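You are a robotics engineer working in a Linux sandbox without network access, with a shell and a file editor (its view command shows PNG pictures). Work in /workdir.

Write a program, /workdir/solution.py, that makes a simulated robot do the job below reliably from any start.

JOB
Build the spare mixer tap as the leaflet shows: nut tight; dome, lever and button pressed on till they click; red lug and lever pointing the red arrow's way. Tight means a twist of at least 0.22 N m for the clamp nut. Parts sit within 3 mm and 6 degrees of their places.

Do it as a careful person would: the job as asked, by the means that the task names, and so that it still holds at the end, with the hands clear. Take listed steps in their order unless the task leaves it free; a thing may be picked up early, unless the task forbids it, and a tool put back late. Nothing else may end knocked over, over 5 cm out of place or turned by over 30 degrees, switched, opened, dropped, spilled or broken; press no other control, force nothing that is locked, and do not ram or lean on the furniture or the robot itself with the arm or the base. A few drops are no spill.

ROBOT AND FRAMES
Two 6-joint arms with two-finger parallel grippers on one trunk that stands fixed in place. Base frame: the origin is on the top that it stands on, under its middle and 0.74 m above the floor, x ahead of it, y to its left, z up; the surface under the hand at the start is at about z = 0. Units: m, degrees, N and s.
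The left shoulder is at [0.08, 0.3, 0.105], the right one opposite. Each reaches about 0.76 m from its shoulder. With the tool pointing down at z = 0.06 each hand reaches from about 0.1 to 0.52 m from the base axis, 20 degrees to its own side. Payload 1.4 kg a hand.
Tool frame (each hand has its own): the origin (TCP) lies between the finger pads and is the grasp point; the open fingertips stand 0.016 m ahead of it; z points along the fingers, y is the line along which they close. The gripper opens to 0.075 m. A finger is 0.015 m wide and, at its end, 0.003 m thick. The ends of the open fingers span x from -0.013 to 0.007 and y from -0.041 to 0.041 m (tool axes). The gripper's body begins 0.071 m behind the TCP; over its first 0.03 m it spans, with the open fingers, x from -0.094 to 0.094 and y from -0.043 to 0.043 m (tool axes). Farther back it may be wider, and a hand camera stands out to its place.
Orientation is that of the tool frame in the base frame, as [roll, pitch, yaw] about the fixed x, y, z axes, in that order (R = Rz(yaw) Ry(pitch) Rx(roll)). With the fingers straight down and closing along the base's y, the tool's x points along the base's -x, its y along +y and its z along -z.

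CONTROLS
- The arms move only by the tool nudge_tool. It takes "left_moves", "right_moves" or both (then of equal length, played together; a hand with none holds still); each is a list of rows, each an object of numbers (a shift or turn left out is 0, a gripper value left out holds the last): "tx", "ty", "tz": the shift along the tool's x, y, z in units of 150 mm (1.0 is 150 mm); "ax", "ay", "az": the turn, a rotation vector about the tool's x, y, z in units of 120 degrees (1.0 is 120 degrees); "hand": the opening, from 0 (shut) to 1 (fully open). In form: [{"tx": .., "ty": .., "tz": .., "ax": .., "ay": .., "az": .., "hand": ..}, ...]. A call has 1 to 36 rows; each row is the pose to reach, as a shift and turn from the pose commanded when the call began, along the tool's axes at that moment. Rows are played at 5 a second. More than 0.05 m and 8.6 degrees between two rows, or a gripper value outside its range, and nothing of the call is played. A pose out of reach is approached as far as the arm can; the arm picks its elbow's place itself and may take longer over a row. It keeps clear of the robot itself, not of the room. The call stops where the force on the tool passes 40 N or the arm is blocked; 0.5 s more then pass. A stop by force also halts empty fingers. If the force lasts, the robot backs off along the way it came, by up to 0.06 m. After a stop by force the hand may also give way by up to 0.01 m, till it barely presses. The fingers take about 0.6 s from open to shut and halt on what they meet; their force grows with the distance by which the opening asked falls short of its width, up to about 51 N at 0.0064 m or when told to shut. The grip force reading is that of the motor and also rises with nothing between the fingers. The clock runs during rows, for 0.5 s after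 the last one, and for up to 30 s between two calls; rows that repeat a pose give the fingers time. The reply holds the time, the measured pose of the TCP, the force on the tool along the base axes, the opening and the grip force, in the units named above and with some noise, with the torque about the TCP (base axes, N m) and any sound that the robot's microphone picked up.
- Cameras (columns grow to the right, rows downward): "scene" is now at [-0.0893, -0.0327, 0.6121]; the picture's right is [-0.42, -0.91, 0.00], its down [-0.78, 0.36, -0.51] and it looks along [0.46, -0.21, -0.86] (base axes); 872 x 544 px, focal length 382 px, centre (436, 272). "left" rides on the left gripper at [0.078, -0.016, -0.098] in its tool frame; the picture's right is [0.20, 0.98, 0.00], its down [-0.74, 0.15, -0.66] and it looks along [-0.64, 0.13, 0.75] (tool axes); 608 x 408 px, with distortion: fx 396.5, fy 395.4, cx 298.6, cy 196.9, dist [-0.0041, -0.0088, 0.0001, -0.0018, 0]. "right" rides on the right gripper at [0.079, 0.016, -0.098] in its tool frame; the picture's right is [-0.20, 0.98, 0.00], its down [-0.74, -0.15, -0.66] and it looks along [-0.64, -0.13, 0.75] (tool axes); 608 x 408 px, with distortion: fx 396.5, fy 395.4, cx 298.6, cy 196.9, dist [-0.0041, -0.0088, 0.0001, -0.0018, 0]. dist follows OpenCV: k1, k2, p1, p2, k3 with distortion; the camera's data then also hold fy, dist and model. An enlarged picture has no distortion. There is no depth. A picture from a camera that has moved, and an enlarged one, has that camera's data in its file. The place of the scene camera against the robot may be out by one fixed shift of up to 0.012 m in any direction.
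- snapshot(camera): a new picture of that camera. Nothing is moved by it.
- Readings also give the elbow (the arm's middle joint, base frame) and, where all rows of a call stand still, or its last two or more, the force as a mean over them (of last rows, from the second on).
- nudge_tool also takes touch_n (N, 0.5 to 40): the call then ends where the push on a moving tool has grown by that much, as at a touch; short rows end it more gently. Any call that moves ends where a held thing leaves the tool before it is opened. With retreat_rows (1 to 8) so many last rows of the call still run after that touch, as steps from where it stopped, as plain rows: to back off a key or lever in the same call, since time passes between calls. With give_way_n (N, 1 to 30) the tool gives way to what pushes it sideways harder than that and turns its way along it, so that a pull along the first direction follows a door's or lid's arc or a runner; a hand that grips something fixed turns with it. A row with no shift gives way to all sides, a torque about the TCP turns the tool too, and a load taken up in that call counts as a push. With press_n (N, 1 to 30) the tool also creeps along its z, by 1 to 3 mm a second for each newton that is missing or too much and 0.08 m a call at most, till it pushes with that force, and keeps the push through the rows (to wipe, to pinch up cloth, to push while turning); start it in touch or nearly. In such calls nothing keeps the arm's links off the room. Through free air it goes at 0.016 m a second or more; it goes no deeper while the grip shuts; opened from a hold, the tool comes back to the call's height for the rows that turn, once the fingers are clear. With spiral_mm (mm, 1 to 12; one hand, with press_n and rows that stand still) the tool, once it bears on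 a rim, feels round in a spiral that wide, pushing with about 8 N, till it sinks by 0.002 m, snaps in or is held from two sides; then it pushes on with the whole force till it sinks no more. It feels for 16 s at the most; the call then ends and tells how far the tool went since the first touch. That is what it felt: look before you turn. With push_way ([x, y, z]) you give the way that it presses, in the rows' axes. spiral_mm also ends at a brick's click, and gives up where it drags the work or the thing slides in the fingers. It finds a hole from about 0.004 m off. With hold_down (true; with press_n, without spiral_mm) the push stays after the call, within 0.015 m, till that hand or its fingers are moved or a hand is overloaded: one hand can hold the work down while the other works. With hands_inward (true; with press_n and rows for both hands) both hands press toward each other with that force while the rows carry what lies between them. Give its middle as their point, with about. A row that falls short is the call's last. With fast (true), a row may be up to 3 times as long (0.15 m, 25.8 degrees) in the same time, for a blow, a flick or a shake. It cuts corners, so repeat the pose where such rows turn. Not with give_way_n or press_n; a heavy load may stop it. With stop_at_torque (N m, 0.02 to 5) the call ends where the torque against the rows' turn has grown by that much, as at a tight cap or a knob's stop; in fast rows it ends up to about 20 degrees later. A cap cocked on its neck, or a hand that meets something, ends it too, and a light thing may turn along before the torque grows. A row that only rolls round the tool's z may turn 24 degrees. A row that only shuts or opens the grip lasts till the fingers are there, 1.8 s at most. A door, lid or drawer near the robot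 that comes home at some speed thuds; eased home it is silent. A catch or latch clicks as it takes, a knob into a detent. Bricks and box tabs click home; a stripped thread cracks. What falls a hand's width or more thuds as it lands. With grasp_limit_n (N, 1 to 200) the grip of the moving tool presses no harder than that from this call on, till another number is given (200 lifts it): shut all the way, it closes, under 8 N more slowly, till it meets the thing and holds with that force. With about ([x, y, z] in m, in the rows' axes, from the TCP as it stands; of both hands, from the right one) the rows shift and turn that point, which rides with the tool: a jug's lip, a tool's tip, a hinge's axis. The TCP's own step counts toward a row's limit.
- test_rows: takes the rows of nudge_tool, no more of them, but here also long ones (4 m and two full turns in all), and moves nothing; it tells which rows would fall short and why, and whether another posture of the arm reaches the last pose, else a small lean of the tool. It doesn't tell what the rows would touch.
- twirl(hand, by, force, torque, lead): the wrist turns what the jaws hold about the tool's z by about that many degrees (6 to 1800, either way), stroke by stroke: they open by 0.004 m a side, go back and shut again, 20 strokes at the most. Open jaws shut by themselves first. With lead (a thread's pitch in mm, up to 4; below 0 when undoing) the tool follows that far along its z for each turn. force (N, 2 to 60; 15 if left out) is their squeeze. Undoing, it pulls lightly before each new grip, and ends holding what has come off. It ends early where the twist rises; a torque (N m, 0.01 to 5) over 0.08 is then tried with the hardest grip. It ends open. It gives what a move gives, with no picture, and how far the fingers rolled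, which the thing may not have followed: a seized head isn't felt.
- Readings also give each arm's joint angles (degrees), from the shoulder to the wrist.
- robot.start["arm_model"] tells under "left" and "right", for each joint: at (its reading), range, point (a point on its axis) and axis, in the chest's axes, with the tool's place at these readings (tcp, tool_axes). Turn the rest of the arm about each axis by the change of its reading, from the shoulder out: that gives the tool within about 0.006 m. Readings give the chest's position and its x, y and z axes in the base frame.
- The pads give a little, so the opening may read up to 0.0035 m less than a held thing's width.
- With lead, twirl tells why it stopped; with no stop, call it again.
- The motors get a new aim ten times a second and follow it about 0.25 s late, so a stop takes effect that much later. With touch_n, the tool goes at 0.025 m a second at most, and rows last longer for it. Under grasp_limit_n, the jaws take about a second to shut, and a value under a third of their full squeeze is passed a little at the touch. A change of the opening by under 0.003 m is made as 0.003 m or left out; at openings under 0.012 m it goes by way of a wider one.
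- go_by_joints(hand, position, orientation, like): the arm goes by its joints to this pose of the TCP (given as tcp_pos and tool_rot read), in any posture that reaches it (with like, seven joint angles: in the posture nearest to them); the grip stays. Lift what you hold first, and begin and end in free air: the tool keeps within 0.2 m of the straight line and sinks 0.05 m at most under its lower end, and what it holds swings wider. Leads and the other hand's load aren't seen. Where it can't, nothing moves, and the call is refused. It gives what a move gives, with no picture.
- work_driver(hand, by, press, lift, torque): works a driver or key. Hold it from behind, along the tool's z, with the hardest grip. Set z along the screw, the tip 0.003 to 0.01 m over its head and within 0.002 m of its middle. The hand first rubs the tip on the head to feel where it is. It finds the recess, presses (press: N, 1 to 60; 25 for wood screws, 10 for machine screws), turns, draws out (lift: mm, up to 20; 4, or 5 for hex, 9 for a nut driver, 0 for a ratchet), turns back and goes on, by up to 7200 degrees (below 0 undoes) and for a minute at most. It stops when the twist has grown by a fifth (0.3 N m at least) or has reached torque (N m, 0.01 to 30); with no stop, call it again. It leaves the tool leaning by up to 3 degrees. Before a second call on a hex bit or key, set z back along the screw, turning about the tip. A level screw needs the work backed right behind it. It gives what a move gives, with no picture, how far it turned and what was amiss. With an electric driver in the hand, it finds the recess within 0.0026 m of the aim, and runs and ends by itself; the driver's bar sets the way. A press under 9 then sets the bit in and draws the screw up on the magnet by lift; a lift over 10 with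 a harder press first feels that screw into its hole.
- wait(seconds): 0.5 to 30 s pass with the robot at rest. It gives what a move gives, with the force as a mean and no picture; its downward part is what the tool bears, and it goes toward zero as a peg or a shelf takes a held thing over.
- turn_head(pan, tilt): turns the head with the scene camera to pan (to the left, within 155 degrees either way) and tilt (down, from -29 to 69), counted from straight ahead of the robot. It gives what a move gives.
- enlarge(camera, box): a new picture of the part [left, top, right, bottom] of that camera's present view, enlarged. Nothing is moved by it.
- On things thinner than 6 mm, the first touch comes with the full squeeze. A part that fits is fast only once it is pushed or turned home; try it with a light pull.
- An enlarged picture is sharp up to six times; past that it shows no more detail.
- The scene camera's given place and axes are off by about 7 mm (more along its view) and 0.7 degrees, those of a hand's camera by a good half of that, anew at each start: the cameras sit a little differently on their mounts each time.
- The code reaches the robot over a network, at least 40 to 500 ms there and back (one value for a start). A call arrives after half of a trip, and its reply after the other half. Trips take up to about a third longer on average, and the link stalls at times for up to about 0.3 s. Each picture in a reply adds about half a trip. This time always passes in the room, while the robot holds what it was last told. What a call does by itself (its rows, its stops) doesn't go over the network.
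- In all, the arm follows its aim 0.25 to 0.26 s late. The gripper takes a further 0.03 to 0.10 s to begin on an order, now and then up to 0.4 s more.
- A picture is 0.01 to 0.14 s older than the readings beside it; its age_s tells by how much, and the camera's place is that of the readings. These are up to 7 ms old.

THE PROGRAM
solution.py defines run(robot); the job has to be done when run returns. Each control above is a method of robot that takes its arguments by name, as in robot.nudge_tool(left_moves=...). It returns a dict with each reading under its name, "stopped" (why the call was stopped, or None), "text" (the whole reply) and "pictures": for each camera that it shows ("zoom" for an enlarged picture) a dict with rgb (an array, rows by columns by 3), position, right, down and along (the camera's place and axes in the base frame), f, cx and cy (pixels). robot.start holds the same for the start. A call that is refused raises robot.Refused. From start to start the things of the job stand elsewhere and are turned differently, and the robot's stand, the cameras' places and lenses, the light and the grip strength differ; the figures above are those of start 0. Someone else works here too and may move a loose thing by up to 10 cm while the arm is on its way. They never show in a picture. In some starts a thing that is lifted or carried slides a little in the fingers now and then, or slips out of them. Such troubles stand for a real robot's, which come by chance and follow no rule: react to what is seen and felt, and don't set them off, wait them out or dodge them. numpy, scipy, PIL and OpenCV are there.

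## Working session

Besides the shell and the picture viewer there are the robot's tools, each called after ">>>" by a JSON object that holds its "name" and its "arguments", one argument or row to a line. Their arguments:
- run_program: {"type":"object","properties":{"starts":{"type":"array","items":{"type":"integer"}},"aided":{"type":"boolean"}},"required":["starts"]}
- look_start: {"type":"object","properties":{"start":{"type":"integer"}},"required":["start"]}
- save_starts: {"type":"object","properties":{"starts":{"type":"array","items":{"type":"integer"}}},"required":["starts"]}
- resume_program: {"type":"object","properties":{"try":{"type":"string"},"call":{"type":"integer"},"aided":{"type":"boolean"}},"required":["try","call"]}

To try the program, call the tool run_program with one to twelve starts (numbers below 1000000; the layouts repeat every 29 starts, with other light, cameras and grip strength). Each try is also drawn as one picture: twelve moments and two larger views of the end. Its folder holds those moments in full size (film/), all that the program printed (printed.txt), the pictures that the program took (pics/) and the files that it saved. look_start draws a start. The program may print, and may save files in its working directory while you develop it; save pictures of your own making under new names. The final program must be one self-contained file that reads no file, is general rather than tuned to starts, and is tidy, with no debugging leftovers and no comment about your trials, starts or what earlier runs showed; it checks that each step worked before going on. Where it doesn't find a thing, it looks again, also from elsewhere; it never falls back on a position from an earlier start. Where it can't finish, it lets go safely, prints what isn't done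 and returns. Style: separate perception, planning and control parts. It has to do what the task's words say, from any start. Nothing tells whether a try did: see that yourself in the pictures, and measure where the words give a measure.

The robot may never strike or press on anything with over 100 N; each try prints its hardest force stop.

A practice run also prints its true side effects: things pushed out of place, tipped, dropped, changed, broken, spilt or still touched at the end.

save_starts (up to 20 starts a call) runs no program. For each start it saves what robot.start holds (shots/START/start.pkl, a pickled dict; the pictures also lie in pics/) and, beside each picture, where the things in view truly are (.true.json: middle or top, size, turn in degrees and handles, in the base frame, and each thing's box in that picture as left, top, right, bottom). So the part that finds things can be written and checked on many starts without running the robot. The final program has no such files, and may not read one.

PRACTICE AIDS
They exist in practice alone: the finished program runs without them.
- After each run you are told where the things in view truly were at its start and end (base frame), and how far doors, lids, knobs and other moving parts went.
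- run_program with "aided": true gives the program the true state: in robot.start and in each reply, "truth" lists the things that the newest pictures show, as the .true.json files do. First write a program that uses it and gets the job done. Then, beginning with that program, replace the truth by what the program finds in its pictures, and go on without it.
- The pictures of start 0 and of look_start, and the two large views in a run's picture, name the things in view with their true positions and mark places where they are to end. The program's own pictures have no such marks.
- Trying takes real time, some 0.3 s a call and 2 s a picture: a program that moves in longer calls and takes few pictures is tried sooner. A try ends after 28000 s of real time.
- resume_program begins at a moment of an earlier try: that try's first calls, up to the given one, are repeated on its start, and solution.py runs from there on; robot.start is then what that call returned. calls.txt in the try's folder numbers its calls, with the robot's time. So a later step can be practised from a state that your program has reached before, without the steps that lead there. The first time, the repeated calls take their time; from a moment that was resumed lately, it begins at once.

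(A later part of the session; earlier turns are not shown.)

```bash
cd /workdir; cat src/h_skills.py
```

```text
# ======================================================================================
# CONTROL: the skills from which the job is put together
# ======================================================================================

CORNERS = np.vstack([np.eye(3), -np.eye(3)])
PITCH = 1.5 * MM
TIGHT = 0.34


class Worker:
    """The head and the two hands in their room."""

    def __init__(self, robot):
        self.rig, self.room = Rig(robot), Room()
        self.head = Head(self.rig)
        self.hands = {side: Hand(self.rig, side) for side in ARM_BASES}
        self.room.arms = {side: hand.arm for side, hand in self.hands.items()}

    def space(self, hand, without=()):
        other = self.hands[other_side(hand.side)]
        return self.room.space(hand.side, [*without, hand.load, other.load], other.q())

    def travel(self, hand, goal, opening=None, margin=0.022):
        """Takes a hand and what it holds to these joints by a free way."""
        if np.isnan(goal).any():
            raise Trouble("a pose is out of reach")
        load = hand.load and (hand.load.shape, hand.held)
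        corners = self.space(hand).path(hand.goal, goal, max(opening or 0, hand.opening()), load, margin)
        if corners is None:
            raise Trouble("there is no free way")
        hand.through(corners, pace=0.8 if load else 1.0, opening=opening)

    def park(self, but=None):
        for hand in self.hands.values():
            if hand is not but and np.abs(hand.goal - PARKED[hand.side]).max() > 3 * DEG:
                self.travel(hand, PARKED[hand.side])

    def unfold(self):
        """Draws both hands up and back from where they begin, before anything is known of the room."""
        for hand in self.hands.values():
            hand.through([hand.goal, FOLDED, PARKED[hand.side]])

    def blockers(self, hand, view, without=()):
        """The fingers and the things that may hide something in this view."""
        back = inv(view.T)
        near = [thing for thing in self.room.things if thing not in without and thing is not hand.load
                and norm(thing.middle() - view.T[:3, 3]) < 0.25 + thing.shape.radius]
        return [(fingers_at(hand.opening()), inv(hand.arm.mount))] + [(t.shape.mesh, back @ t.T) for t in near]

    def calibrate(self, hand):
        """Finds the camera's mount from the fingers, and the arm's true geometry from views of the board."""
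        arm, board, views = hand.arm, self.room.board, []
        self.travel(hand, FOLDED)
        for opening in (FULL_OPENING, 0.02):
            hand.fingers(opening)
            views.append((hand.picture(), hand.opening()))
        arm.seen_mount = find_mount(arm.seen_mount, views)
        arm.adopt(arm.x)
        for attempt in range(10):
            if len(arm.sightings) >= 5:
                return
            goal = next_board_view(self.space(hand), board, hand.goal, attempt)
            self.travel(hand, goal, FULL_OPENING, margin=0.022 if len(arm.sightings) > 1 else 0.05)
            view = hand.picture()
            seen, fit = sight_board(view, board, self.blockers(hand, view, [board]), len(arm.sightings) < 2)
            if fit.support > 0.4 and fit.count > 80:
                arm.learn(hand.q(), seen @ POST_MARK, board.T @ POST_MARK, SIGHTING_WEIGHTS)
        if len(arm.sightings) < 3:
            raise Trouble(f"the {hand.side} camera did not find the board")

    # ---------------------------------------------------------------- taking and setting down

    def look_at(self, hand, thing, reach=0.012):
        """Looks closely at a thing and puts its pose right."""
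        view, shape = hand.picture(surroundings(thing.T, thing.shape, reach)), thing.shape
        tilt = 0.05 if shape is SPOUT or tilt_of(thing.T) > 2 * DEG else 0.006
        turns_ = {CARTRIDGE: (-0.5, 0, 0.5), LEVER: (-0.12, 0, 0.12)}.get(shape, (0,))
        yaw = {CARTRIDGE: 0.4, LEVER: 0.12, SPOUT: 0.05, GASKET: 0.04, PLATE: 0.04}.get(shape, 1e-4)
        T, fit = locate(view, shape.mesh, thing.T, [reach / 2, reach / 2, 0.002, tilt, tilt, yaw],
                        self.blockers(hand, view, [thing]), reach, turns_)
        if fit.support < 0.4:
            raise Missing(f"the {shape.name} is not where it was")
        return T

    def close_on(self, hand, at, width, squeeze):
        """Moves the open fingers in from behind to the tool pose at, and shuts them on something that wide."""
        hand.line(at @ shift(z=-0.7 * BACK_OFF), raised(at, 0.003), pace=0.6, hold=1)
        hand.settle(0.9 * MM, 3 * MM, tries=2)
        on_mat = apply(at, HAND_BALLS[:, :3])[:, 2].min() < 0.003
        hand.line(at, hold=1, push=hand.pressing(-1.5 * on_mat * UP, apply(at, FINGERTIP)))
        if not on_mat:
            hand.settle(1.2 * MM, 1.2 * MM, tries=2)
        before = hand.tool()
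        if not -0.0045 < hand.fingers(0.0, squeeze) - width < 0.003:
            self.back_off(hand, width)
            raise Trouble("the fingers did not close on the part")
        return before

    def back_off(self, hand, width):
        """Takes the strain off the arm, opens the fingers and draws them back."""
        hand.line(hand.tool())
        hand.fingers(opened(width))
        hand.line(hand.tool() @ shift(z=-BACK_OFF), pace=0.6)

    def take(self, hand, thing, step, grasp):
        """Picks a thing up with one of the step's grasps."""
        grip, width = step.grasps.T[grasp], step.grasps.width[grasp]
        self.travel(hand, hand.arm.joints(thing.T @ grip @ shift(z=-BACK_OFF)), opened(width))
        thing.T = self.look_at(hand, thing)
        at, lift = thing.T @ grip, self.room.lift(thing)
        hand.held = inv(self.close_on(hand, at, width, step.squeeze)) @ thing.T
        hand.held[1, 3] = inv(grip)[1, 3]
        hand.load, hand.width = thing, hand.opening()
        hand.line(raised(at, lift), pace=0.4, hold=1)

    def let_go(self, hand):
        thing, hand.load = hand.load, None
        thing.T = hand.tool() @ hand.held
        self.back_off(hand, hand.opening())

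    def set_down(self, hand, spot):
        """Puts the held thing on the mat at this pose."""
        shape = hand.load.shape
        self.travel(hand, hand.arm.joints(raised(spot, 0.025) @ inv(hand.held)))
        view = hand.picture(surroundings(hand.tool() @ hand.held, shape, 0.012))
        held, fit = locate_held(view, shape, hand.held, hand.arm.mount, hand.opening(), 0.006)
        if fit.support > 0.45 and hand.arm.margin(hand.arm.joints(spot @ inv(held))) > 0:
            hand.held = held
        self.lower(hand, spot)
        self.bear_down(hand, spot, 3.0)
        self.let_go(hand)

    def withdraw(self, hand):
        """Gets a hand out of close quarters after a mishap, with what it still holds."""
        hand.line(hand.tool(), pace=0.5)
        if hand.load is not None:
            hand.load.T = hand.tool() @ hand.held
            rise = self.room.lift(hand.load) if self.room.on_tap(hand.load.T) else 0.05 - hand.load.T[2, 3]
            goals = [raised(hand.tool(), rise * share) for share in (1, 0.7, 0.4) if rise > 0]
        elif self.space(hand).gaps(hand.q(), opened(hand.opening())).min() < 0.012:
            hand.fingers(opened(hand.opening()))
            goals = [hand.tool() @ shift(z=-BACK_OFF * share) for share in (1, 0.7, 0.4)]
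        else:
            goals = []
        for goal in goals:
            if hand.arm.margin(hand.arm.joints(goal)) > -1 * DEG:
                return hand.line(goal, pace=0.3)

    # ---------------------------------------------------------------- fitting

    def look_at_fit(self, hand, height, reach):
        """Measures the held part and the tap in one view; returns the board's pose as it shows from here."""
        tool, shape = hand.tool(), hand.load.shape
        corners = CORNERS * (0.05 if shape in (GASKET, PLATE) else 0.03 + reach)
        around = np.vstack([apply(tool @ hand.held, (0, 0, min(shape.top, 0.04) / 2)) + corners,
                            apply(self.room.board.T, (0, 0, height - 0.02)) + corners])
        view = (self.head if shape is SPOUT else hand).picture(around)
        board, held = locate_fit(view, self.room.board.T, self.room.tap_mesh(), height, shape, tool, hand.held,
                                 hand.opening(), reach)
        if held is not None:
            hand.held = held
        return board if held is not None else None

    def hover(self, hand, step):
        """Brings the held part exactly over its place; returns the part's pose at home."""
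        board, yaw, found = self.room.board.T, None, 0
        for look in range(7):
            costs = fitting_costs(self.space(hand), step, self.room.board.T, inv(hand.held)[None],
                                  np.array([hand.opening()]), 1 * DEG)[0]
            if not np.isfinite(costs.min()):
                raise Awkward(f"the {step.shape.name} cannot be fitted as it is held")
            if yaw is None or costs[yaw] > costs.min() + 4:
                yaw, found = costs.argmin(), 0
                above = shift(z=step.entry + HOVER) @ turn_z(step.yaws[yaw])
                q = hand.arm.joints(np.array([raised(board, more) @ above @ inv(hand.held) for more in (0.012, 0.006, 0)]))
                self.travel(hand, q[np.argmax(hand.arm.margin(q) >= min(2 * DEG, hand.arm.margin(q).max()))])
            seen = self.look_at_fit(hand, step.entry, (0.003 if found else 0.005) * (1 + look // 3))
            if seen is None:
                seen = self.look_at_fit(hand, step.entry, 0.012)
            if seen is None:
                raise Missing(f"the {step.shape.name} and the tap do not show together")
            board, found = seen, found + 1
            miss = offset(hand.tool() @ hand.held, board @ above)
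            if found > 1 and norm(miss[:2]) < (0.6 + 0.2 * found) * MM and norm(miss[3:]) < (0.6 + 0.2 * found) * DEG:
                return board @ shift(z=step.home) @ turn_z(step.yaws[yaw])
            if hand.arm.margin(hand.arm.joints(board @ above @ inv(hand.held))) > 0:
                hand.line(board @ above @ inv(hand.held), pace=0.5, hold=1)
                hand.settle(0.6 * MM, 3 * MM, point=hand.held[:3, 3], tries=2)
        raise Trouble(f"the {step.shape.name} could not be lined up")

    @staticmethod
    def lower(hand, T):
        """Lowers the held part toward the pose T; tells by how much it stays above it."""
        hand.line(T @ inv(hand.held), pace=0.25, hold=1)
        return (hand.tool() @ hand.held)[2, 3] - T[2, 3]

    @staticmethod
    def bear_down(hand, T, force, radius=0.0, swing=0.0):
        """Pushes the held part straight down from where it sticks above the pose T, and feels round for the
        way in if a radius is given; tells by how much it stays above T."""
        at = raised(T, max(0.0, (hand.tool() @ hand.held)[2, 3] - T[2, 3]))
        hand.line(at @ inv(hand.held), pace=0.25, hold=1, push=hand.pressing(-force * UP, at[:3, 3]))
        if radius:
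            a = np.linspace(0, 4 * math.pi, 49)
            sizes = np.minimum(1, np.minimum(a, a[::-1]) / 2.5)
            poses = [moved(at, size * np.array([radius * math.cos(b), radius * math.sin(b), 0, 0, 0, swing * math.sin(b)]))
                     for b, size in zip(a, sizes)]
            hand.follow(hand.arm.joints(np.array(poses) @ inv(hand.held)), hand.push, pace=0.1, hold=1)
        return (hand.tool() @ hand.held)[2, 3] - T[2, 3]

    def slide_on(self, hand, step, home):
        """Leads the held part over each narrow place down to its home; where it jams it is lifted off again."""
        swing = step.keyed * (2.5 if step.shape.radius > 0.1 else 7) * DEG
        for height in (*step.stages, step.home):
            T, last = raised(home, height - step.home), height == step.home
            allowed = 0.004 if step.crown or not last else 0.0025
            lag = self.lower(hand, T)
            remedies = [(3.0,), (2.5, 0.004, swing), (6.0,), (5.0, 0.004, swing)]
            while lag > allowed and remedies:
                before, lag = lag, self.bear_down(hand, T, *remedies[0])
                if lag > before - 0.0015:
                    remedies.pop(0)
            if lag > allowed:
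                self.lower(hand, raised(home, step.entry + HOVER - step.home))
                raise Trouble(f"the {step.shape.name} did not slide on")
        self.bear_down(hand, home, 2.5)

    def press(self, hand, point, clicks):
        """Presses down at a point, harder and harder, till it clicks or the fingers slide; tells if it clicked."""
        at = hand.tool()
        for force in PRESS_FORCES:
            push = hand.pressing(-force * UP, point)
            if self.rig.clicks > clicks or hand.tool()[2, 3] < at[2, 3] - 0.011 \
                    or joint_margin(hand.command(hand.goal, push)) < -1.5 * DEG:
                break
            hand.follow(hand.goal[None], push, pace=0.35, hold=1)
        hand.line(hand.tool(), pace=0.5)
        return self.rig.clicks > clicks

    def press_on_top(self, thing, step):
        """Presses a part that sits on the tap with the fingertips; tells if it clicked."""
        self.park()
        (cost, at), hand = min(((plan_press(self.space(hand, [thing]), thing.T, step), hand)
                                for hand in self.hands.values()), key=lambda plan: plan[0][0])
        if not np.isfinite(cost):
            raise Trouble(f"the {step.shape.name} cannot be reached from above")
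        self.travel(hand, hand.arm.joints(raised(at, 0.025)), 0.03)
        at = self.look_at(hand, thing, 0.004) @ inv(thing.T) @ at
        hand.line(raised(at, 0.005), pace=0.4, hold=1, opening=step.crown[1] * MM)
        hand.settle(0.6 * MM, 2 * MM)
        hand.line(at, pace=0.15, hold=1, push=hand.pressing(-3 * UP, apply(at, FINGERTIP)))
        clicked = self.press(hand, apply(at, FINGERTIP), self.rig.clicks)
        hand.line(raised(at, 0.025), pace=0.5)
        return clicked

    # ---------------------------------------------------------------- turning

    def tighten(self, nut, step):
        """Runs the nut down stroke by stroke and draws it tight."""
        (grasp, span), hand = max(((plan_stroke(self.space(hand, [nut]), nut.T, step.grasps), hand)
                                   for hand in self.hands.values()), key=lambda plan: plan[0][1])
        if span < 30 * DEG:
            raise Trouble("the nut cannot be turned")
        grip, width = step.grasps.T[grasp], step.grasps.width[grasp]
        self.park(but=hand)
        self.travel(hand, hand.arm.joints(nut.T @ grip @ shift(z=-BACK_OFF)), opened(width))
        T = self.look_at(hand, nut, 0.004)
        T = pose(T[:3, 3], nut.T[:3, :3])
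        self.close_on(hand, T @ grip, width, step.squeeze)
        angles = np.linspace(0, span - 6 * DEG, 30)
        for _ in range(math.ceil(1700 * DEG / angles[-1])):
            sink = np.minimum(angles * PITCH / (2 * math.pi), max(0.0, T[2, 3] - step.home + 0.005))
            arc = hand.arm.joints(np.array([raised(T, -dz) @ turn_z(-a) @ grip for a, dz in zip(angles, sink)]))
            try:
                hand.follow(arc, hand.pressing(-3 * UP, T[:3, 3]), stop_at_torque=0.2)
            except Stopped:
                if self.draw_tight(hand, T[:3, 3]):
                    self.back_off(hand, width)
                    return
            T = raised(T, -sink[np.abs(arc - hand.q()).sum(1).argmin()])
            hand.fingers(width + 0.012)
            back = hand.arm.joints(np.array([T @ turn_z(-a) @ grip for a in angles]))
            hand.follow(back[np.abs(back - hand.q()).sum(1).argmin()::-1], hold=1)
            hand.fingers(0.0, step.squeeze)
        self.back_off(hand, width)
        raise Trouble("the nut did not get tight")

    @staticmethod
    def draw_tight(hand, axis):
        """With the hardest grip turns slowly on about an upright axis; tells whether the twist got high enough."""
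        hand.fingers(0.0, 60)
        start, best = hand.tool(), 0.0
        for angle in np.arange(3, 40, 2) * DEG:
            ahead = pose(axis) @ turn_z(-angle) @ pose(-axis) @ start
            if hand.arm.margin(hand.arm.joints(ahead)) < 0 or best > TIGHT or (angle > 12 * DEG and best < 0.12):
                break
            hand.line(ahead, pace=0.2, hold=2)
            best = max(best, min(hand.reading("moment")[2], -(hand.miss()[5] + 0.7 * DEG) * JOINT_STIFFNESS[5]))
        return best > TIGHT

    def swivel(self, spout, step, yaw):
        """Leads the spout round by its pipe toward a yaw, as far as one grasp can take it."""
        grasps = step.grasps
        plans = [(*plan_swivel(self.space(hand, [spout]), arc, grasps.T, grasps.width, grasps.cost / 3), hand, arc)
                 for arc in list(swivel_arcs(self.room, spout, yaw))[:1] for hand in self.hands.values()]
        merit, grasp, count, hand, arc = max(plans, key=lambda plan: plan[0], default=(-np.inf,) + (None,) * 4)
        if not np.isfinite(merit):
            raise Trouble("the spout cannot be swivelled")
        grip, width = grasps.T[grasp], grasps.width[grasp]
        self.park(but=hand)
        self.travel(hand, hand.arm.joints(arc[0] @ grip @ shift(z=-BACK_OFF)), opened(width))
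        self.close_on(hand, arc[0] @ grip, width, 15)
        hand.line(*(arc[1:count] @ grip), pace=0.5, hold=1)
        hand.settle(1.0 * MM, 5 * MM, tries=2)
        spout.T = arc[count - 1]
        self.back_off(hand, width)
```

```bash
cd /workdir; cat src/j_job.py dev/exp7.py dev/hooks.py build.py; cat dev/lib.py; ls runs/015_start28
```

```text
# ======================================================================================
# THE JOB: the leaflet's steps in their order, each checked and tried again where it failed
# ======================================================================================

ATTEMPTS = 8


class Job:
    def __init__(self, robot):
        self.worker = Worker(robot)
        self.room, self.hands, self.surveyor = self.worker.room, self.worker.hands, Surveyor(self.worker)
        self.steps, self.done = leaflet_steps(), 0
        self.spout_step = next(step for step in self.steps if step.shape is SPOUT)

    def persist(self, action, *arguments):
        """Tries an action till it works, clearing up after each mishap."""
        for _ in range(ATTEMPTS // 2 - 1):
            try:
                return action(*arguments)
            except Trouble as trouble:
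                self.clear_up(trouble)
        return action(*arguments)

    def holder(self):
        return next((hand for hand in self.hands.values() if hand.load is not None), None)

    def clear_up(self, trouble, keep=False):
        """Frees the hands, sets down what they hold unless it is to be kept, and looks round again."""
        print(f"{trouble}; trying again")
        for _ in range(3):
            try:
                for hand in self.hands.values():
                    if np.abs(hand.goal - PARKED[hand.side]).max() > 3 * DEG:
                        self.worker.withdraw(hand)
                if self.holder() and not keep:
                    self.put_down(self.holder())
                self.worker.park()
                return self.surveyor.survey(self.steps[self.done:])
            except Trouble as more:
                print(f"{more} while clearing up")

    def put_down(self, hand):
        step = next(step for step in self.steps if step.shape is hand.load.shape)
        self.worker.set_down(hand, plan_put_down(self.room, self.worker.space(hand), hand.load, step,
                                                 inv(hand.held), hand.opening()))

    def prepare(self):
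        self.worker.unfold()
        self.persist(self.surveyor.survey, self.steps)
        for hand in self.hands.values():
            self.persist(self.worker.calibrate, hand)
            self.persist(self.worker.park)

    def fetch(self, step, fines):
        """Gets a part of this step into a hand, and by way of the mat if need be, so that it can go home."""
        for _ in range(4):
            under_spout = apply(self.room.board.T, (0.13, 0, 0))
            plans = [(plan_carry(self.room, thing, step, fines), thing) for thing in self.room.all(step.shape)]
            if not plans:
                raise Missing(f"the {step.shape.name} was not found")
            carry, thing = min(plans, key=lambda plan: plan[0].cost - 99 * self.room.on_tap(plan[1].T)
                               - 5 * (norm(plan[1].T[:3, 3] - under_spout) < 0.13))
            if not np.isfinite(carry.cost):
                raise Trouble(f"the {step.shape.name} cannot be taken where it lies")
            hand, grips = self.hands[carry.side], step.grasps.T
            alike = np.einsum("nij,ij->n", grips[:, :3, :3], grips[carry.grasp, :3, :3]) > 2.85
            self.worker.park(but=hand)
            try:
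                self.worker.take(hand, thing, step, carry.grasp)
            except Trouble as trouble:
                fines[carry.side] += alike * (1.0 if isinstance(trouble, Missing) else 4.0)
                raise
            if carry.spot is None:
                return hand
            self.worker.set_down(hand, carry.spot)
            self.worker.park()
            self.surveyor.survey(self.steps[self.done:])
        raise Trouble(f"no grasp brings the {step.shape.name} home")

    def seated(self, thing, step):
        """Whether the part shows on the tap at its height, level and turned the right way."""
        self.worker.park()
        if not self.surveyor.inspect(thing, step):
            return False
        T = inv(self.room.board.T) @ thing.T
        turned = np.abs(wrap(step.yaws - yaw_of(T))).min() if step.keyed else 0.0
        return T[2, 3] < step.home + (0.0045 if step.crown else 0.0025) and tilt_of(T) < 5 * DEG and turned < 5 * DEG

    def mount(self, step):
        """Brings one part home on the tap; returns it."""
        fines, misses = {side: np.zeros(len(step.grasps.T)) for side in self.hands}, 0
        for _ in range(ATTEMPTS):
            thing = None
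            try:
                if not self.holder():
                    self.make_way()
                hand = self.holder() or self.fetch(step, fines)
                thing, clicks = hand.load, self.worker.rig.clicks
                home = self.worker.hover(hand, step)
                thing.T = home
                self.worker.slide_on(hand, step, home)
                if step.crown:
                    self.worker.press(hand, home[:3, 3], clicks)
                self.worker.let_go(hand)
                if self.seated(thing, step):
                    return thing
                raise Trouble(f"the {step.shape.name} does not sit right")
            except Trouble as trouble:
                misses += 1
                self.clear_up(trouble, keep=misses % 2 == 1 and not isinstance(trouble, Awkward))
                if thing and not self.holder() and self.room.on_tap(thing.T) and self.seated(thing, step):
                    return thing
        raise Trouble(f"the {step.shape.name} could not be fitted")

    def make_way(self):
        """Swivels the spout aside where it hinders the next step."""
        later = self.steps[self.done:]
        for spout in self.room.all(SPOUT, fitted=True):
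            now = yaw_of(inv(self.room.board.T) @ spout.T)
            if later[0] is self.steps[self.steps.index(self.spout_step) + 1] or hindrance(self.room, spout, now, later[:1]) > 5:
                self.point_spout(best_spout_yaw(self.room, spout, later))

    def point_spout(self, yaw):
        """Swivels the spout till it shows pointing along that yaw from the arrow."""
        spout = self.room.all(SPOUT, fitted=True)[0]
        for _ in range(6):
            self.worker.park()
            if not self.surveyor.inspect(spout, self.spout_step):
                raise Missing("the spout does not show on the tap")
            if abs(wrap(yaw_of(inv(self.room.board.T) @ spout.T) - yaw)) < (12 if yaw else 3) * DEG:
                return
            self.worker.swivel(spout, self.spout_step, yaw)
        raise Trouble("the spout does not point the right way")

    def screw_down(self, nut, step):
        self.worker.tighten(nut, step)
        self.worker.park()
        if self.surveyor.inspect(nut, step) and nut.T[2, 3] > step.home - 0.002:
            raise Trouble("the nut has not gone down")

    def click_home(self, thing, step):
        if not self.worker.press_on_top(thing, step):
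            raise Trouble(f"the {step.shape.name} did not click")

    def build(self):
        for step in self.steps[self.done:]:
            clicks = self.worker.rig.clicks
            thing = self.mount(step)
            thing.fitted = True
            if step.shape is NUT:
                self.persist(self.screw_down, thing, step)
            if step.crown and self.worker.rig.clicks == clicks:
                self.persist(self.click_home, thing, step)
            self.done += 1
        self.persist(self.point_spout, 0.0)

    def give_up(self, trouble):
        """Lets go safely and tells what is left to do."""
        self.clear_up(trouble)
        left = [step.shape.name for step in self.steps[self.done:]] or ["the spout's direction"]
        print(f"Not done: {', '.join(left)}.")


def run(robot):
    job = Job(robot)
    try:
        job.prepare()
        job.build()
        print("The tap is built.")
    except Trouble as trouble:
        job.give_up(trouble)

def mosaic(head,n):
    W,H=872,544
    for j in range(n):
        for i in range(n):
            head.rig.robot.enlarge(camera='scene',box=[round(i*W/n),round(j*H/n),round((i+1)*W/n),round((j+1)*H/n)]);CALLS[0]+=1
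def stub_survey(self,steps):
    w,room=self.worker,self.room;found=[];first=room.board is None
    for angles,n in (((-60,55),3),((50,55),3),(AHEAD,5)):
        self.head.turn(*angles)
        for t in truths(w.rig.readings):
            if t['name'] in TRUE_SHAPES and abs(t['centre'][1])<.8 and not any(o['centre']==t['centre'] for o in found):found.append(t)
        if first and COLLECT: mosaic(self.head,n)
    new=[thing_of(t) for t in found]
    if first:
        room.things=new;room.board=room.all(BOARD)[0];room.board.fitted=True
        room.mat=np.array([(1,0,-.68),(0,1,-.65),(0,-1,-.7),(-1,0,-.1)])
        for rough in (True,False):
            v=self.head.picture(apply(room.board.T,BOARD.skin));seen,fit=sight_board(v,room.board,[],rough)
            self.head.error=inv(v.told)@room.board.T@inv(seen)
        return
    b=[t for t in new if t.shape is BOARD][0]
    if norm(b.T[:3,3]-room.board.T[:3,3])>.003:print('BOARD MOVED; trying again',b.T[:3,3]);room.move_board(b.T)
    loose=[t for t in room.things if not t.fitted and all(t is not h.load for h in w.hands.values())]
    for t in new:
        if t.shape is BOARD or norm(t.middle()[:2]-room.board.T[:2,3])<.012 or t.T[2,3]>.05:continue
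        c=[o for o in loose if o.shape is t.shape]
        if c:
            o=min(c,key=lambda o:norm(o.T[:3,3]-t.T[:3,3]));loose.remove(o)
            if norm(o.T[:3,3]-t.T[:3,3])>.008:print('   moved',o.shape.name,o.T[:3,3]*1e3,t.T[:3,3]*1e3,[(x['tilt'],x['foot_top_z']) for x in found if TRUE_SHAPES[x['name']] is t.shape])
            o.T=t.T
Surveyor.survey=stub_survey
COLLECT=True
def run(robot): dev_main(robot,whole)


# ---------------- development hooks ----------------
import pickle, base64, zlib, traceback, time
np.set_printoptions(precision=2, suppress=True, linewidth=200)
LOG = []; CALLS = [0]; NOTES = []
OUT = open('out.txt', 'w'); _print = print
def print(*a, **k):
    _print(*a, file=OUT); OUT.flush()
    t = ' '.join(map(str, a))
    if 'trying again' in t or 'clearing up' in t or 'Not done' in t or 'is built' in t: NOTES.append('%d %s' % (CALLS[0], t.replace('; trying again', '')))
SHAPES = {s.name: s for s in (BOARD, GASKET, PLATE, SPOUT, RING, CARTRIDGE, NUT, DOME, LEVER, BUTTON, STAND, LEAFLET, REST)}
U6 = np.r_[[1e3] * 3, [1 / DEG] * 3]
_call = Rig.call
def _logged(self, name, **a):
    r = _call(self, name, **a); CALLS[0] += 1
    e = {k: v for k, v in r.items() if k != 'pictures'}
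    LOG.append(dict(n=CALLS[0], name=name, args=a, r=e))
    for c, p in r.get('pictures', {}).items():
        q = dict(p); q['rgb'] = cv2.imencode('.webp', p['rgb'], [cv2.IMWRITE_WEBP_QUALITY, 101])[1]; LOG[-1]['pic'] = q
    x = [l for l in r['text'].split('\n') if l and not l.startswith(('left_', 'right_', 'chest', 'head', 'time', 'right joints', 'left joints', 'truth'))]
    if r['stopped'] or (x and name not in ('snapshot', 'enlarge')): print('  [%d %.1f] %s %s' % (CALLS[0], r['time_s'], r['stopped'], ' | '.join(x)[:300]))
    return r
Rig.call = _logged
_pic = Hand.picture
def _picture(self, around=None):
    v = _pic(self, around); v.n = CALLS[0]
    LOG[-1].update(C=v.T, side=self.side, mount=self.arm.mount, q=self.q(), opening=self.opening(), world=world_of(WORKER[0]))
    return v
Hand.picture = _picture
WORKER = [None]
def world_of(w):
    return dict(things=[(t.shape.name, t.T, t.fitted) for t in w.room.things],
                loads={s: (w.room.things.index(h.load), h.held) for s, h in w.hands.items() if h.load in w.room.things})
def draw_fit(tag, *fits):
    view = fits[0].scene(fits[0].x)[0][0]; im = view.rgb.copy()
    for f in fits:
        for t, hits in zip(getattr(f, 'traces', []), getattr(f, 'hits', [])):
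            for p, h in zip(t.uv, hits):
                cv2.circle(im, (int(p[0] * 8), int(p[1] * 8)), 9, (0, 255, 255) if h else (255, 0, 255), -1, cv2.LINE_AA, 3)
    cv2.putText(im, '%d %s %s' % (CALLS[0], tag, ' '.join('%.2f' % f.support for f in fits)), (4, 18), 0, .6, (255, 255, 0), 2)
    cv2.imwrite('fit_%03d_%s.jpg' % (CALLS[0], tag), im[:, :, ::-1])
def wrap_fn(name, after):
    f = globals()[name]
    def g(*a, **k):
        r = f(*a, **k); after(r, *a, **k); return r
    globals()[name] = g
def wrap_method(cls, name, after=None, before=None):
    f = getattr(cls, name)
    def g(*a, **k):
        if before: before(*a, **k)
        r = f(*a, **k)
        if after: after(r, *a, **k)
        return r
    setattr(cls, name, g)
def now(): return '[%d %.0fs]' % (CALLS[0], WORKER[0].rig.readings['time_s'])
wrap_fn('sight_board', lambda r, *a: (print(now(), 'board', '%.2f' % r[1].support, r[1].count, r[1].x * U6), draw_fit('board', r[1])))
wrap_fn('locate', lambda r, *a: (print(now(), 'locate', '%.2f' % r[1].support, r[1].count, r[1].x * U6), draw_fit('loc', r[1])))
wrap_fn('find_mount', lambda r, told, views: print(now(), 'mount', offset(told, r) * U6))
def save_state(w, tag):
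    st = dict(calls=CALLS[0], world=world_of(w), walls=w.room.walls, mat=w.room.mat, head={k: v for k, v in w.head.__dict__.items() if k != 'rig'},
              lenses={k: dict(v.__dict__, rgb=None, _slopes=None) for k, v in w.rig.lenses.items()},
              hands={s: ({k: v for k, v in h.__dict__.items() if k not in ('rig', 'arm', 'load')}, h.arm.__dict__) for s, h in w.hands.items()})
    pickle.dump(st, open('state_%03d_%s.pkl' % (CALLS[0], tag.replace(' ', '_')), 'wb'))
def load_state(w, blob):
    st = pickle.loads(zlib.decompress(base64.b64decode(blob))); CALLS[0] = st['calls']
    w.room.things = [Thing(SHAPES[n], T, f) for n, T, f in st['world']['things']]
    w.room.walls, w.room.mat, w.room.board = st['walls'], st['mat'], w.room.all(BOARD, True)[0]
    for k, d in st['lenses'].items():
        w.rig.lenses[k] = object.__new__(View); w.rig.lenses[k].__dict__.update(d)
    if 'head' in st: w.head.__dict__.update(st['head'])
    else: w.head.told = w.rig.lenses['scene'].told; w.head.error = inv(w.head.told) @ st['eye']
    for s, (h, a) in st['hands'].items():
        w.hands[s].__dict__.update(h); w.hands[s].__dict__.setdefault('doubt', 0); w.hands[s].arm.__dict__.update(a)
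    for s, (i, h) in st['world']['loads'].items(): w.hands[s].load, w.hands[s].held = w.room.things[i], h
TRUE_SHAPES = {'mixer tap body': BOARD, 'deck gasket': GASKET, 'deck plate': PLATE, 'swivel spout': SPOUT, 'bearing ring': RING, 'tap cartridge': CARTRIDGE, 'clamp nut': NUT, 'dome cover': DOME, 'steel lever': LEVER, 'lever button': BUTTON, 'spout stand': STAND, 'leaflet': LEAFLET, 'plate rest': REST}
def truths(r):
    t = r.get('truth', []); return t['things'] if isinstance(t, dict) else t
def thing_of(t):
    sh = TRUE_SHAPES[t['name']]; yaw = t['yaw'] * DEG
    R = turn_z(yaw if sh in (STAND, REST) else yaw + 90 * DEG if sh is LEAFLET else yaw - 90 * DEG)
    mid = sh.middle
    if sh is SPOUT:
        mid = np.array([.0855, 0, .063]); R = R @ (turn_y(t['tilt'] * DEG) if t['tilt'] < 60 else turn_x(90 * DEG))
    T = pose(t['centre']) @ R @ pose(-mid)
    if sh is not SPOUT and t['tilt'] < 3: T[2, 3] = t['foot_top_z'][0]
    return Thing(sh, T)
def show_truth(w, name=None):
    r = w.rig.call('snapshot', camera='scene')
    for t in truths(r):
        if t['name'] in TRUE_SHAPES and (name is None or TRUE_SHAPES[t['name']].name == name): print('   truth', t['name'], t['centre'], t['yaw'], t['tilt'], t['foot_top_z'], {k: v for k, v in t.items() if k not in ('name', 'centre', 'yaw', 'tilt', 'foot_top_z', 'box', 'size')})
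def state(h, tag=''):
    print('  ', now(), tag, 'miss', offset(h.arm.tool(h.goal), h.tool()) * U6, 'F', h.reading('force'), 'M', h.reading('moment'), 'op %.1f' % (h.opening() * 1e3), h.reading('gripper_force'))
JOB=[None]
def dev_main(robot, body):
    if STATE:
        dummy = dict(rgb=np.zeros((4, 4, 3), np.uint8), f=1, cx=1, cy=1, right=(1, 0, 0), down=(0, 1, 0), along=(0, 0, 1), position=(0, 0, 0))
        robot.start['pictures'] = {k: dummy for k in ('left', 'right', 'scene')}
    job = JOB[0] = Job(robot); w = WORKER[0] = job.worker
    if STATE:
        load_state(w, STATE); job.done = sum(t.fitted for t in w.room.things) - 1
    try: body(job)
    except Exception: traceback.print_exc(file=OUT); NOTES.append('EXC ' + traceback.format_exc()[-300:])
    pickle.dump(LOG, open('log.pkl', 'wb'))
    OUT.close()
    _print('done', job.done, ' | '.join(NOTES)[-900:])

_watch = Head.picture
def _watched(self, around=None):
    v = _watch(self, around); v.n = CALLS[0]; w = WORKER[0]
    LOG[-1].update(C=v.T, side='scene', world=world_of(w), tools={s: (h.tool(), h.opening()) for s, h in w.hands.items()}, qs={s: h.q() for s, h in w.hands.items()})
    return v
Head.picture = _watched
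wrap_fn('locate_held',lambda r,*a:(print(now(),'held %.2f'%r[1].support,r[1].count,r[1].x*U6),draw_fit('held',r[1])))
wrap_fn('locate_fit',lambda r,v,b,*a:print(now(),'tap',offset(b@shift(z=.13),r[0]@shift(z=.13))*U6,r[1] is not None))
wrap_method(Hand,'settle',lambda r,h,*a,**k:state(h,'settled'))
wrap_method(Hand,'fingers',lambda r,h,*a,**k:state(h,'fingers'))
def wrap_static(name,after):
    f=getattr(Worker,name)
    def g(*a,**k):
        r=f(*a,**k);after(r,*a,**k);return r
    setattr(Worker,name,staticmethod(g))
wrap_static('lower',lambda r,h,T,*a,**k:state(h,'lower to %.1f lag %.1f'%(T[2,3]*1e3,r*1e3)))
wrap_static('bear_down',lambda r,h,T,*a,**k:state(h,'bear %s at %.1f lag %.1f'%(np.array(a),T[2,3]*1e3,r*1e3)))
wrap_method(Hand,'through',lambda r,h,*a,**k:state(h,'travel'))
wrap_static('draw_tight',lambda r,h,*a,**k:state(h,'draw_tight %s'%r))
_follow=Hand.follow
def _followed(self,path,push=0.0,*a,**k):
    _follow(self,path,push,*a,**k)
    if np.linalg.norm((push+np.zeros(6))[:3])>5 or 'stop_at_torque' in k: state(self,'push %.0f'%np.linalg.norm(push[:3]))
Hand.follow=_followed

wrap_fn('locate_on_tap',lambda r,v,b,tap,sh,*a:(print(now(),'ontap',sh.name,'%.2f'%r[1].support,r[1].count,untwist(r[0])*U6),draw_fit('ontap',r[1])))
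wrap_fn('plan_carry',lambda r,room,th,*a:print('==',now(),th.shape.name,th.T[:3,3]*1e3,r.side,'%.1f'%r.cost,r.grasp,None if r.spot is None else r.spot[:3,3]*1e3))
wrap_fn('best_spout_yaw',lambda r,*a:print('== spout yaw',r/DEG))
def _tr(w,name):
    if 'truth' in w.rig.readings:
        for t in truths(w.rig.readings):
            if t['name'] in TRUE_SHAPES and TRUE_SHAPES[t['name']].name==name: print('   truth', t['name'], t['centre'], t['yaw'], t['tilt'], t['foot_top_z'])
wrap_method(Surveyor,'inspect',lambda r,s,th,step:_tr(s.worker,th.shape.name))
wrap_method(Job,'mount',before=lambda j,step:save_state(j.worker,step.shape.name))
wrap_method(Worker,'tighten',before=lambda w,*a:save_state(w,'tighten'))
wrap_method(Worker,'swivel',before=lambda w,sp,st,yaw:print('== swivel',now(),yaw_of(inv(w.room.board.T)@sp.T)/DEG,'to',yaw/DEG))
wrap_method(Worker,'press_on_top',before=lambda w,*a:print('== press on top',now()))
def whole(job):
    try:
        if not STATE: job.prepare()
        job.build(); print('The tap is built.')
    except Trouble as trouble: job.give_up(trouble)
#!/usr/bin/env python
"""build.py [exp file] [state.pkl]  -> solution.py"""
import sys,glob,base64,zlib
s=''.join(open(f).read() for f in sorted(glob.glob('/workdir/src/[a-y]_*.py')))
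if len(sys.argv)>1:
    st=repr(base64.b64encode(zlib.compress(open(sys.argv[2],'rb').read()))) if len(sys.argv)>2 else 'None'
    s+=open('/workdir/dev/hooks.py').read()+open('/workdir/dev/common.py').read()+'STATE='+st+'\n'+open(sys.argv[1]).read()
compile(s,'solution.py','exec');open('/workdir/solution.py','w').write(s);print(len(s.split('\n')),'lines')
import glob,json,pickle,sys,time,os
for _f in sorted(glob.glob('/workdir/src/[a-y]_*.py')):
    exec(compile(open(_f).read(),_f,'exec'))
from PIL import Image
from mont import mont
np.set_printoptions(precision=4,suppress=True,linewidth=170)
def load(png):
    j=json.load(open(png[:-4]+'.json'));j['rgb']=np.array(Image.open(png).convert('RGB'));return View(j)
def draw(view,things,scale=1,blockers=(),crop=False,img=None):
    im=cv2.resize(view.rgb,None,fx=scale,fy=scale,interpolation=cv2.INTER_CUBIC) if img is None else img
    allp=[]
    for m,T in things:
        t=Trace(view,m,T,[(a,b) for a,b in things if a is not m]+list(blockers))
        if not len(t.uv):continue
        o,s=view.edges_across(t.uv,t.normals,2);hit=((abs(o)<1.2)&(s>.2)).any(1)
        for p,h in zip(t.uv,hit):
            q=(p+.5)*scale-.5;allp.append(q)
            cv2.circle(im,(int(round(q[0]*8)),int(round(q[1]*8))),8,(0,255,255) if h else (255,0,255),-1,cv2.LINE_AA,3)
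    if crop and allp:
        a=np.maximum(np.min(allp,0)-25,0).astype(int);b=(np.max(allp,0)+25).astype(int);im=im[a[1]:b[1],a[0]:b[0]]
    return np.ascontiguousarray(im)
def bundle(items,build,p0,ps,widths=(4,3,2,1.4,1,.7,.7),pose_s=[.01]*3+[.05]*3,verbose=True,count=500):
    """items: list of dict(view,T,blockers); fits the shape parameters and every pose"""
    p=np.array(p0,float);p0=p.copy();ps=np.array(ps,float);n=len(p)
    for w in widths:
        D=[];cache={}
        for it in items:
            key=it.get('op');bb=build if key is None else build(key)
            if key not in cache:
                m=bb(p);cache[key]=m,[bb(p+np.eye(n)[i]*1e-2) if ps[i]>0 else m for i in range(n)]
            m,ms=cache[key]
            v,T=it['view'],it['T'];t=Trace(v,m,T,it.get('blockers',()),count)
            if len(t.uv)<10: D.append(None);continue
            P=t.points(m)
            Jp=np.stack([((v.pixels(apply(moved(T,s),P))-t.uv)*t.normals).sum(1)/1e-5 for s in np.eye(6)*1e-5],1)
            Js=np.stack([((v.pixels(apply(T,t.points(mm)))-t.uv)*t.normals).sum(1)/1e-2 for mm in ms],1)
            o,s=v.edges_across(t.uv,t.normals,int(3*w+2));D.append([Jp,Js,o,s,np.zeros(6)])
        dp=np.zeros(n);Pp=np.diag(np.maximum(ps,1e-6)**-2.)
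        for k in range(6):
            sig=max(.6,w*(1-.08*k));H=Pp.copy();g=-Pp@(p+dp-p0);keep=[]
            for d,it in zip(D,items):
                if d is None:keep.append(None);continue
                Jp,Js,o,s,dx=d;miss=o-(Jp@dx+Js@dp)[:,None];od=s*np.exp(-.5*(miss/sig)**2);tr=od/(od.sum(1,keepdims=True)+.12)
                W=tr.sum(1)/sig**2/4;r=(tr*miss).sum(1)/sig**2/4
                PP=np.diag(np.array(it.get('s',pose_s))**-2.)
                A=np.linalg.inv(Jp.T@(Jp*W[:,None])+PP);Bm=Jp.T@(Js*W[:,None]);gp=Jp.T@r-PP@dx
                H+=Js.T@(Js*W[:,None])-Bm.T@A@Bm;g+=Js.T@r-Bm.T@A@gp;keep.append((A,Bm,gp))
                it['support']=float(((abs(miss)<1.2)&(s>.2)).any(1).mean())
            st=np.linalg.solve(H,g);dp+=st
            for d,kp in zip(D,keep):
                if d is not None:d[4]+=kp[0]@(kp[2]-kp[1]@st)
        p+=dp
        for d,it in zip(D,items):
            if d is not None:it['T']=moved(it['T'],d[4])
    if verbose:print('p',p.round(2),'\n sd',np.sqrt(np.diag(np.linalg.inv(H))).round(2),'\n support',np.round([it.get('support',0) for it in items],2))
    return p
def tool_of(r,side): return pose(r[side+'_tcp_pos'],Rotation.from_euler('xyz',r[side+'_tool_rot'],degrees=True).as_matrix())
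def things(r):
    t=r['truth'];return t['things'] if isinstance(t,dict) else t
def rectify(view,T,x0,x1,y0,y1,px=4,grid=10,gain=1):
    """picture warped onto the plane z=0 of pose T (camera frame), mm ranges; x right, y up"""
    xs=np.arange(x0,x1,1/px);ys=np.arange(y1,y0,-1/px);X,Y=np.meshgrid(xs,ys)
    uv=view.pixels(apply(T,np.stack([X,Y,0*X],-1)*MM)).astype(np.float32)
    im=cv2.remap(view.rgb,uv,None,cv2.INTER_CUBIC)
    if gain!=1: im=(255*(im/255.)**(1/gain)).astype(np.uint8)
    o=im.copy()
    for g in range(int(np.ceil(x0/grid))*grid,int(x1),grid):
        cv2.line(o,(int((g-x0)*px),0),(int((g-x0)*px),im.shape[0]),(255,0,0) if g==0 else (0,255,255),1)
    for g in range(int(np.ceil(y0/grid))*grid,int(y1),grid):
        cv2.line(o,(0,int((y1-g)*px)),(im.shape[1],int((y1-g)*px)),(255,0,0) if g==0 else (0,255,255),1)
    im=cv2.addWeighted(im,.7,o,.3,0)
    for g in range(int(np.ceil(x0/grid/2))*grid*2,int(x1),grid*2): cv2.putText(im,str(g),(int((g-x0)*px)+1,12),0,.4,(255,255,0),1)
    for g in range(int(np.ceil(y0/grid/2))*grid*2,int(y1),grid*2): cv2.putText(im,str(g),(1,int((y1-g)*px)-1),0,.4,(255,255,0),1)
    return im
TRUE_SHAPES={'mixer tap body':BOARD,'deck gasket':GASKET,'deck plate':PLATE,'swivel spout':SPOUT,'bearing ring':RING,'tap cartridge':CARTRIDGE,'clamp nut':NUT,'dome cover':DOME,'steel lever':LEVER,'lever button':BUTTON,'spout stand':STAND,'leaflet':LEAFLET,'plate rest':REST}
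def thing_of(t):
    sh=TRUE_SHAPES[t['name']];yaw=t['yaw']*DEG
    if sh in(STAND,): R=turn_z(yaw)
    elif sh is REST: R=turn_z(yaw)
    elif sh is LEAFLET: R=turn_z(yaw+90*DEG)
    else: R=turn_z(yaw-90*DEG)
    mid=sh.middle
    if sh is SPOUT:
        mid=np.array([.0855,0,.063]);R=R@(turn_y(t['tilt']*DEG) if t['tilt']<60 else turn_x(90*DEG))
    T=pose(t['centre'])@R@pose(-mid)
    if sh is not SPOUT and t['tilt']<3: T[2,3]=t['foot_top_z'][0]
    return Thing(sh,T)
def layout(st):
    out=[]
    for c in('scene','left','right'):
        for t in json.load(open(f'/workdir/shots/{st}/pics/000_{c}.true.json'))['things']:
            if t['name'] in TRUE_SHAPES and abs(t['centre'][1])<.8 and not any(o['name']==t['name'] and o['centre']==t['centre'] for o in out): out.append(t)
    return [thing_of(t) for t in out]
U6=np.r_[[1e3]*3,[1/DEG]*3]
SHAPES={s.name:s for s in TRUE_SHAPES.values()}
def log(run):
    L=pickle.load(open(glob.glob(f'/workdir/runs/{run}*')[0]+'/log.pkl','rb'));return L
def view_of(e):
    p=dict(e['pic']);p['rgb']=cv2.imdecode(p['rgb'],1);v=View(p)
    if 'C' in e:v.T=e['C']
    return v
def track(L,side,start):
    """per nudge: commanded joints of all rows, measured joints after"""
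    aim=tool_of(start,side);out=[];B=inv(ARM_BASES[side])
    for e in L:
        rows=e['args'].get(side+'_moves')
        if e['name']!='nudge_tool' or not rows:continue
        P=[aim@twist(np.array([r[k] for k in ROW_KEYS])*ROW_UNITS) for r in rows]
        m=tool_of(e['r'],side);out.append((e['n'],inverse(B@np.array([aim]+P),True),inverse(B@m,True),e))
        aim=m if e['r']['stopped'] else P[-1]
    return out
def scatter(sets,out,cols=3,size=420):
    ims=[]
    for title,x,y,xr,yr in sets:
        im=np.full((size*2//3,size,3),255,np.uint8);H,W=im.shape[:2]
        fx=lambda v:int((v-xr[0])/(xr[1]-xr[0])*W);fy=lambda v:int(H-(v-yr[0])/(yr[1]-yr[0])*H)
        for g in np.linspace(*xr,9):cv2.line(im,(fx(g),0),(fx(g),H),(225,225,225));cv2.putText(im,'%.2g'%g,(fx(g),H-3),0,.35,(0,0,0))
        for g in np.linspace(*yr,9):cv2.line(im,(0,fy(g)),(W,fy(g)),(225,225,225));cv2.putText(im,'%.2g'%g,(2,fy(g)),0,.35,(0,0,0))
        for a,b in zip(x,y):cv2.circle(im,(fx(np.clip(a,*xr)),fy(np.clip(b,*yr))),2,(200,0,0),-1)
        cv2.putText(im,title,(40,15),0,.5,(0,0,200));ims.append(im)
    mont(ims,out,cols,size)
def jr(r,side):
    a=np.array(r[side+'_joint angles']);s=-1 if side=='left' else 1
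    return np.array([s*a[0],a[1],a[3]-90,a[4],s*(90-a[5]),s*a[6]])*DEG
def items_from(run,name,ns,mesh,reach=.012,tilt=.006,yaw=.03):
    L=log(run);out=[]
    for n in ns:
        e=L[[x['n'] for x in L].index(n)];v=view_of(e);W=e['world'];fing=(fingers_at(e['opening']),inv(e['mount']))
        ld=W['loads'].get(e['side'])
        if ld and W['things'][ld[0]][0]==name:T=e['C']@inv(e['mount'])@ld[1];tl=.08
        else:T=min([t[1] for t in W['things'] if t[0]==name],key=lambda T:norm(T[:3,3]-apply(e['C']@inv(e['mount']),[0,0,.05])));tl=tilt
        T,f=locate(v,mesh,T,[reach/2]*3+[tl,tl,yaw],[fing],reach)
        out.append(dict(view=v,T=inv(v.T)@T,blockers=[fing],T0=T,n=n,e=e))
    return out
calls.txt
film
film.png
fit_287_loc.jpg
fit_337_loc.jpg
fit_344_held.jpg
fit_346_held.jpg
fit_364_loc.jpg
log.pkl
pics
printed.txt
solution.py
state_334_dome.pkl
state_346_hover.pkl
state_362_lever.pkl
```

```bash
cd /workdir; python build.py dev/exp7.py runs/015_start28/state_362_lever.pkl
```

```text
2307 lines
```

>>> {"name": "resume_program", "arguments": {
  "try": "015_start28",
  "call": 362,
  "aided": true
}}

```text
start 28: the program ran to its end; ended at 839 s after 148 calls; force stops 0; side effects: none; picture: runs/016_start28/film.png
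truly, at the start (base frame, m): mixer tap body middle [0.308, 0.118, 0.064], turned -88.0 degrees; deck gasket middle [0.264, 0.379, 0.016], turned -19.0 degrees; deck plate middle [0.294, 0.466, 0.02], turned -19.0 degrees; bearing ring middle [0.449, 0.122, 0.004], turned -176.0 degrees; swivel spout middle [0.511, -0.219, 0.077], turned -21.0 degrees; bearing ring middle [0.222, -0.285, 0.004], turned 108.0 degrees; tap cartridge middle [0.091, 0.009, 0.026], turned -30.0 degrees; clamp nut middle [0.392, -0.14, 0.009], turned 124.0 degrees; dome cover middle [0.318, -0.276, 0.013], turned 69.0 degrees; steel lever middle [0.279, -0.365, 0.017], turned 81.0 degrees; lever button middle [0.466, -0.062, 0.005], turned -25.0 degrees; spout stand middle [0.513, -0.213, 0.029], turned -111.0 degrees; plate rest middle [0.279, 0.423, 0.007], turned -109.0 degrees; leaflet middle [0.595, 0.16, 0.133], turned -88.0 degrees
truly, at the end (base frame, m): mixer tap body middle [0.308, 0.118, 0.064], turned -88.0 degrees; deck gasket middle [0.309, 0.118, 0.043], turned -88.0 degrees; deck plate middle [0.307, 0.119, 0.051], turned -88.0 degrees; bearing ring middle [0.308, 0.118, 0.06], turned -178.0 degrees; swivel spout middle [0.222, 0.122, 0.125], turned -92.0 degrees; bearing ring middle [0.308, 0.119, 0.11], turned 17.0 degrees; tap cartridge middle [0.306, 0.119, 0.131], turned -91.0 degrees; clamp nut middle [0.308, 0.118, 0.126], turned 116.0 degrees; dome cover middle [0.308, 0.118, 0.127], turned 132.0 degrees; steel lever middle [0.283, 0.118, 0.159], turned -88.0 degrees; lever button middle [0.308, 0.119, 0.169], turned -9.0 degrees
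done 10 418 the lever did not slide on | 510 The tap is built.
```

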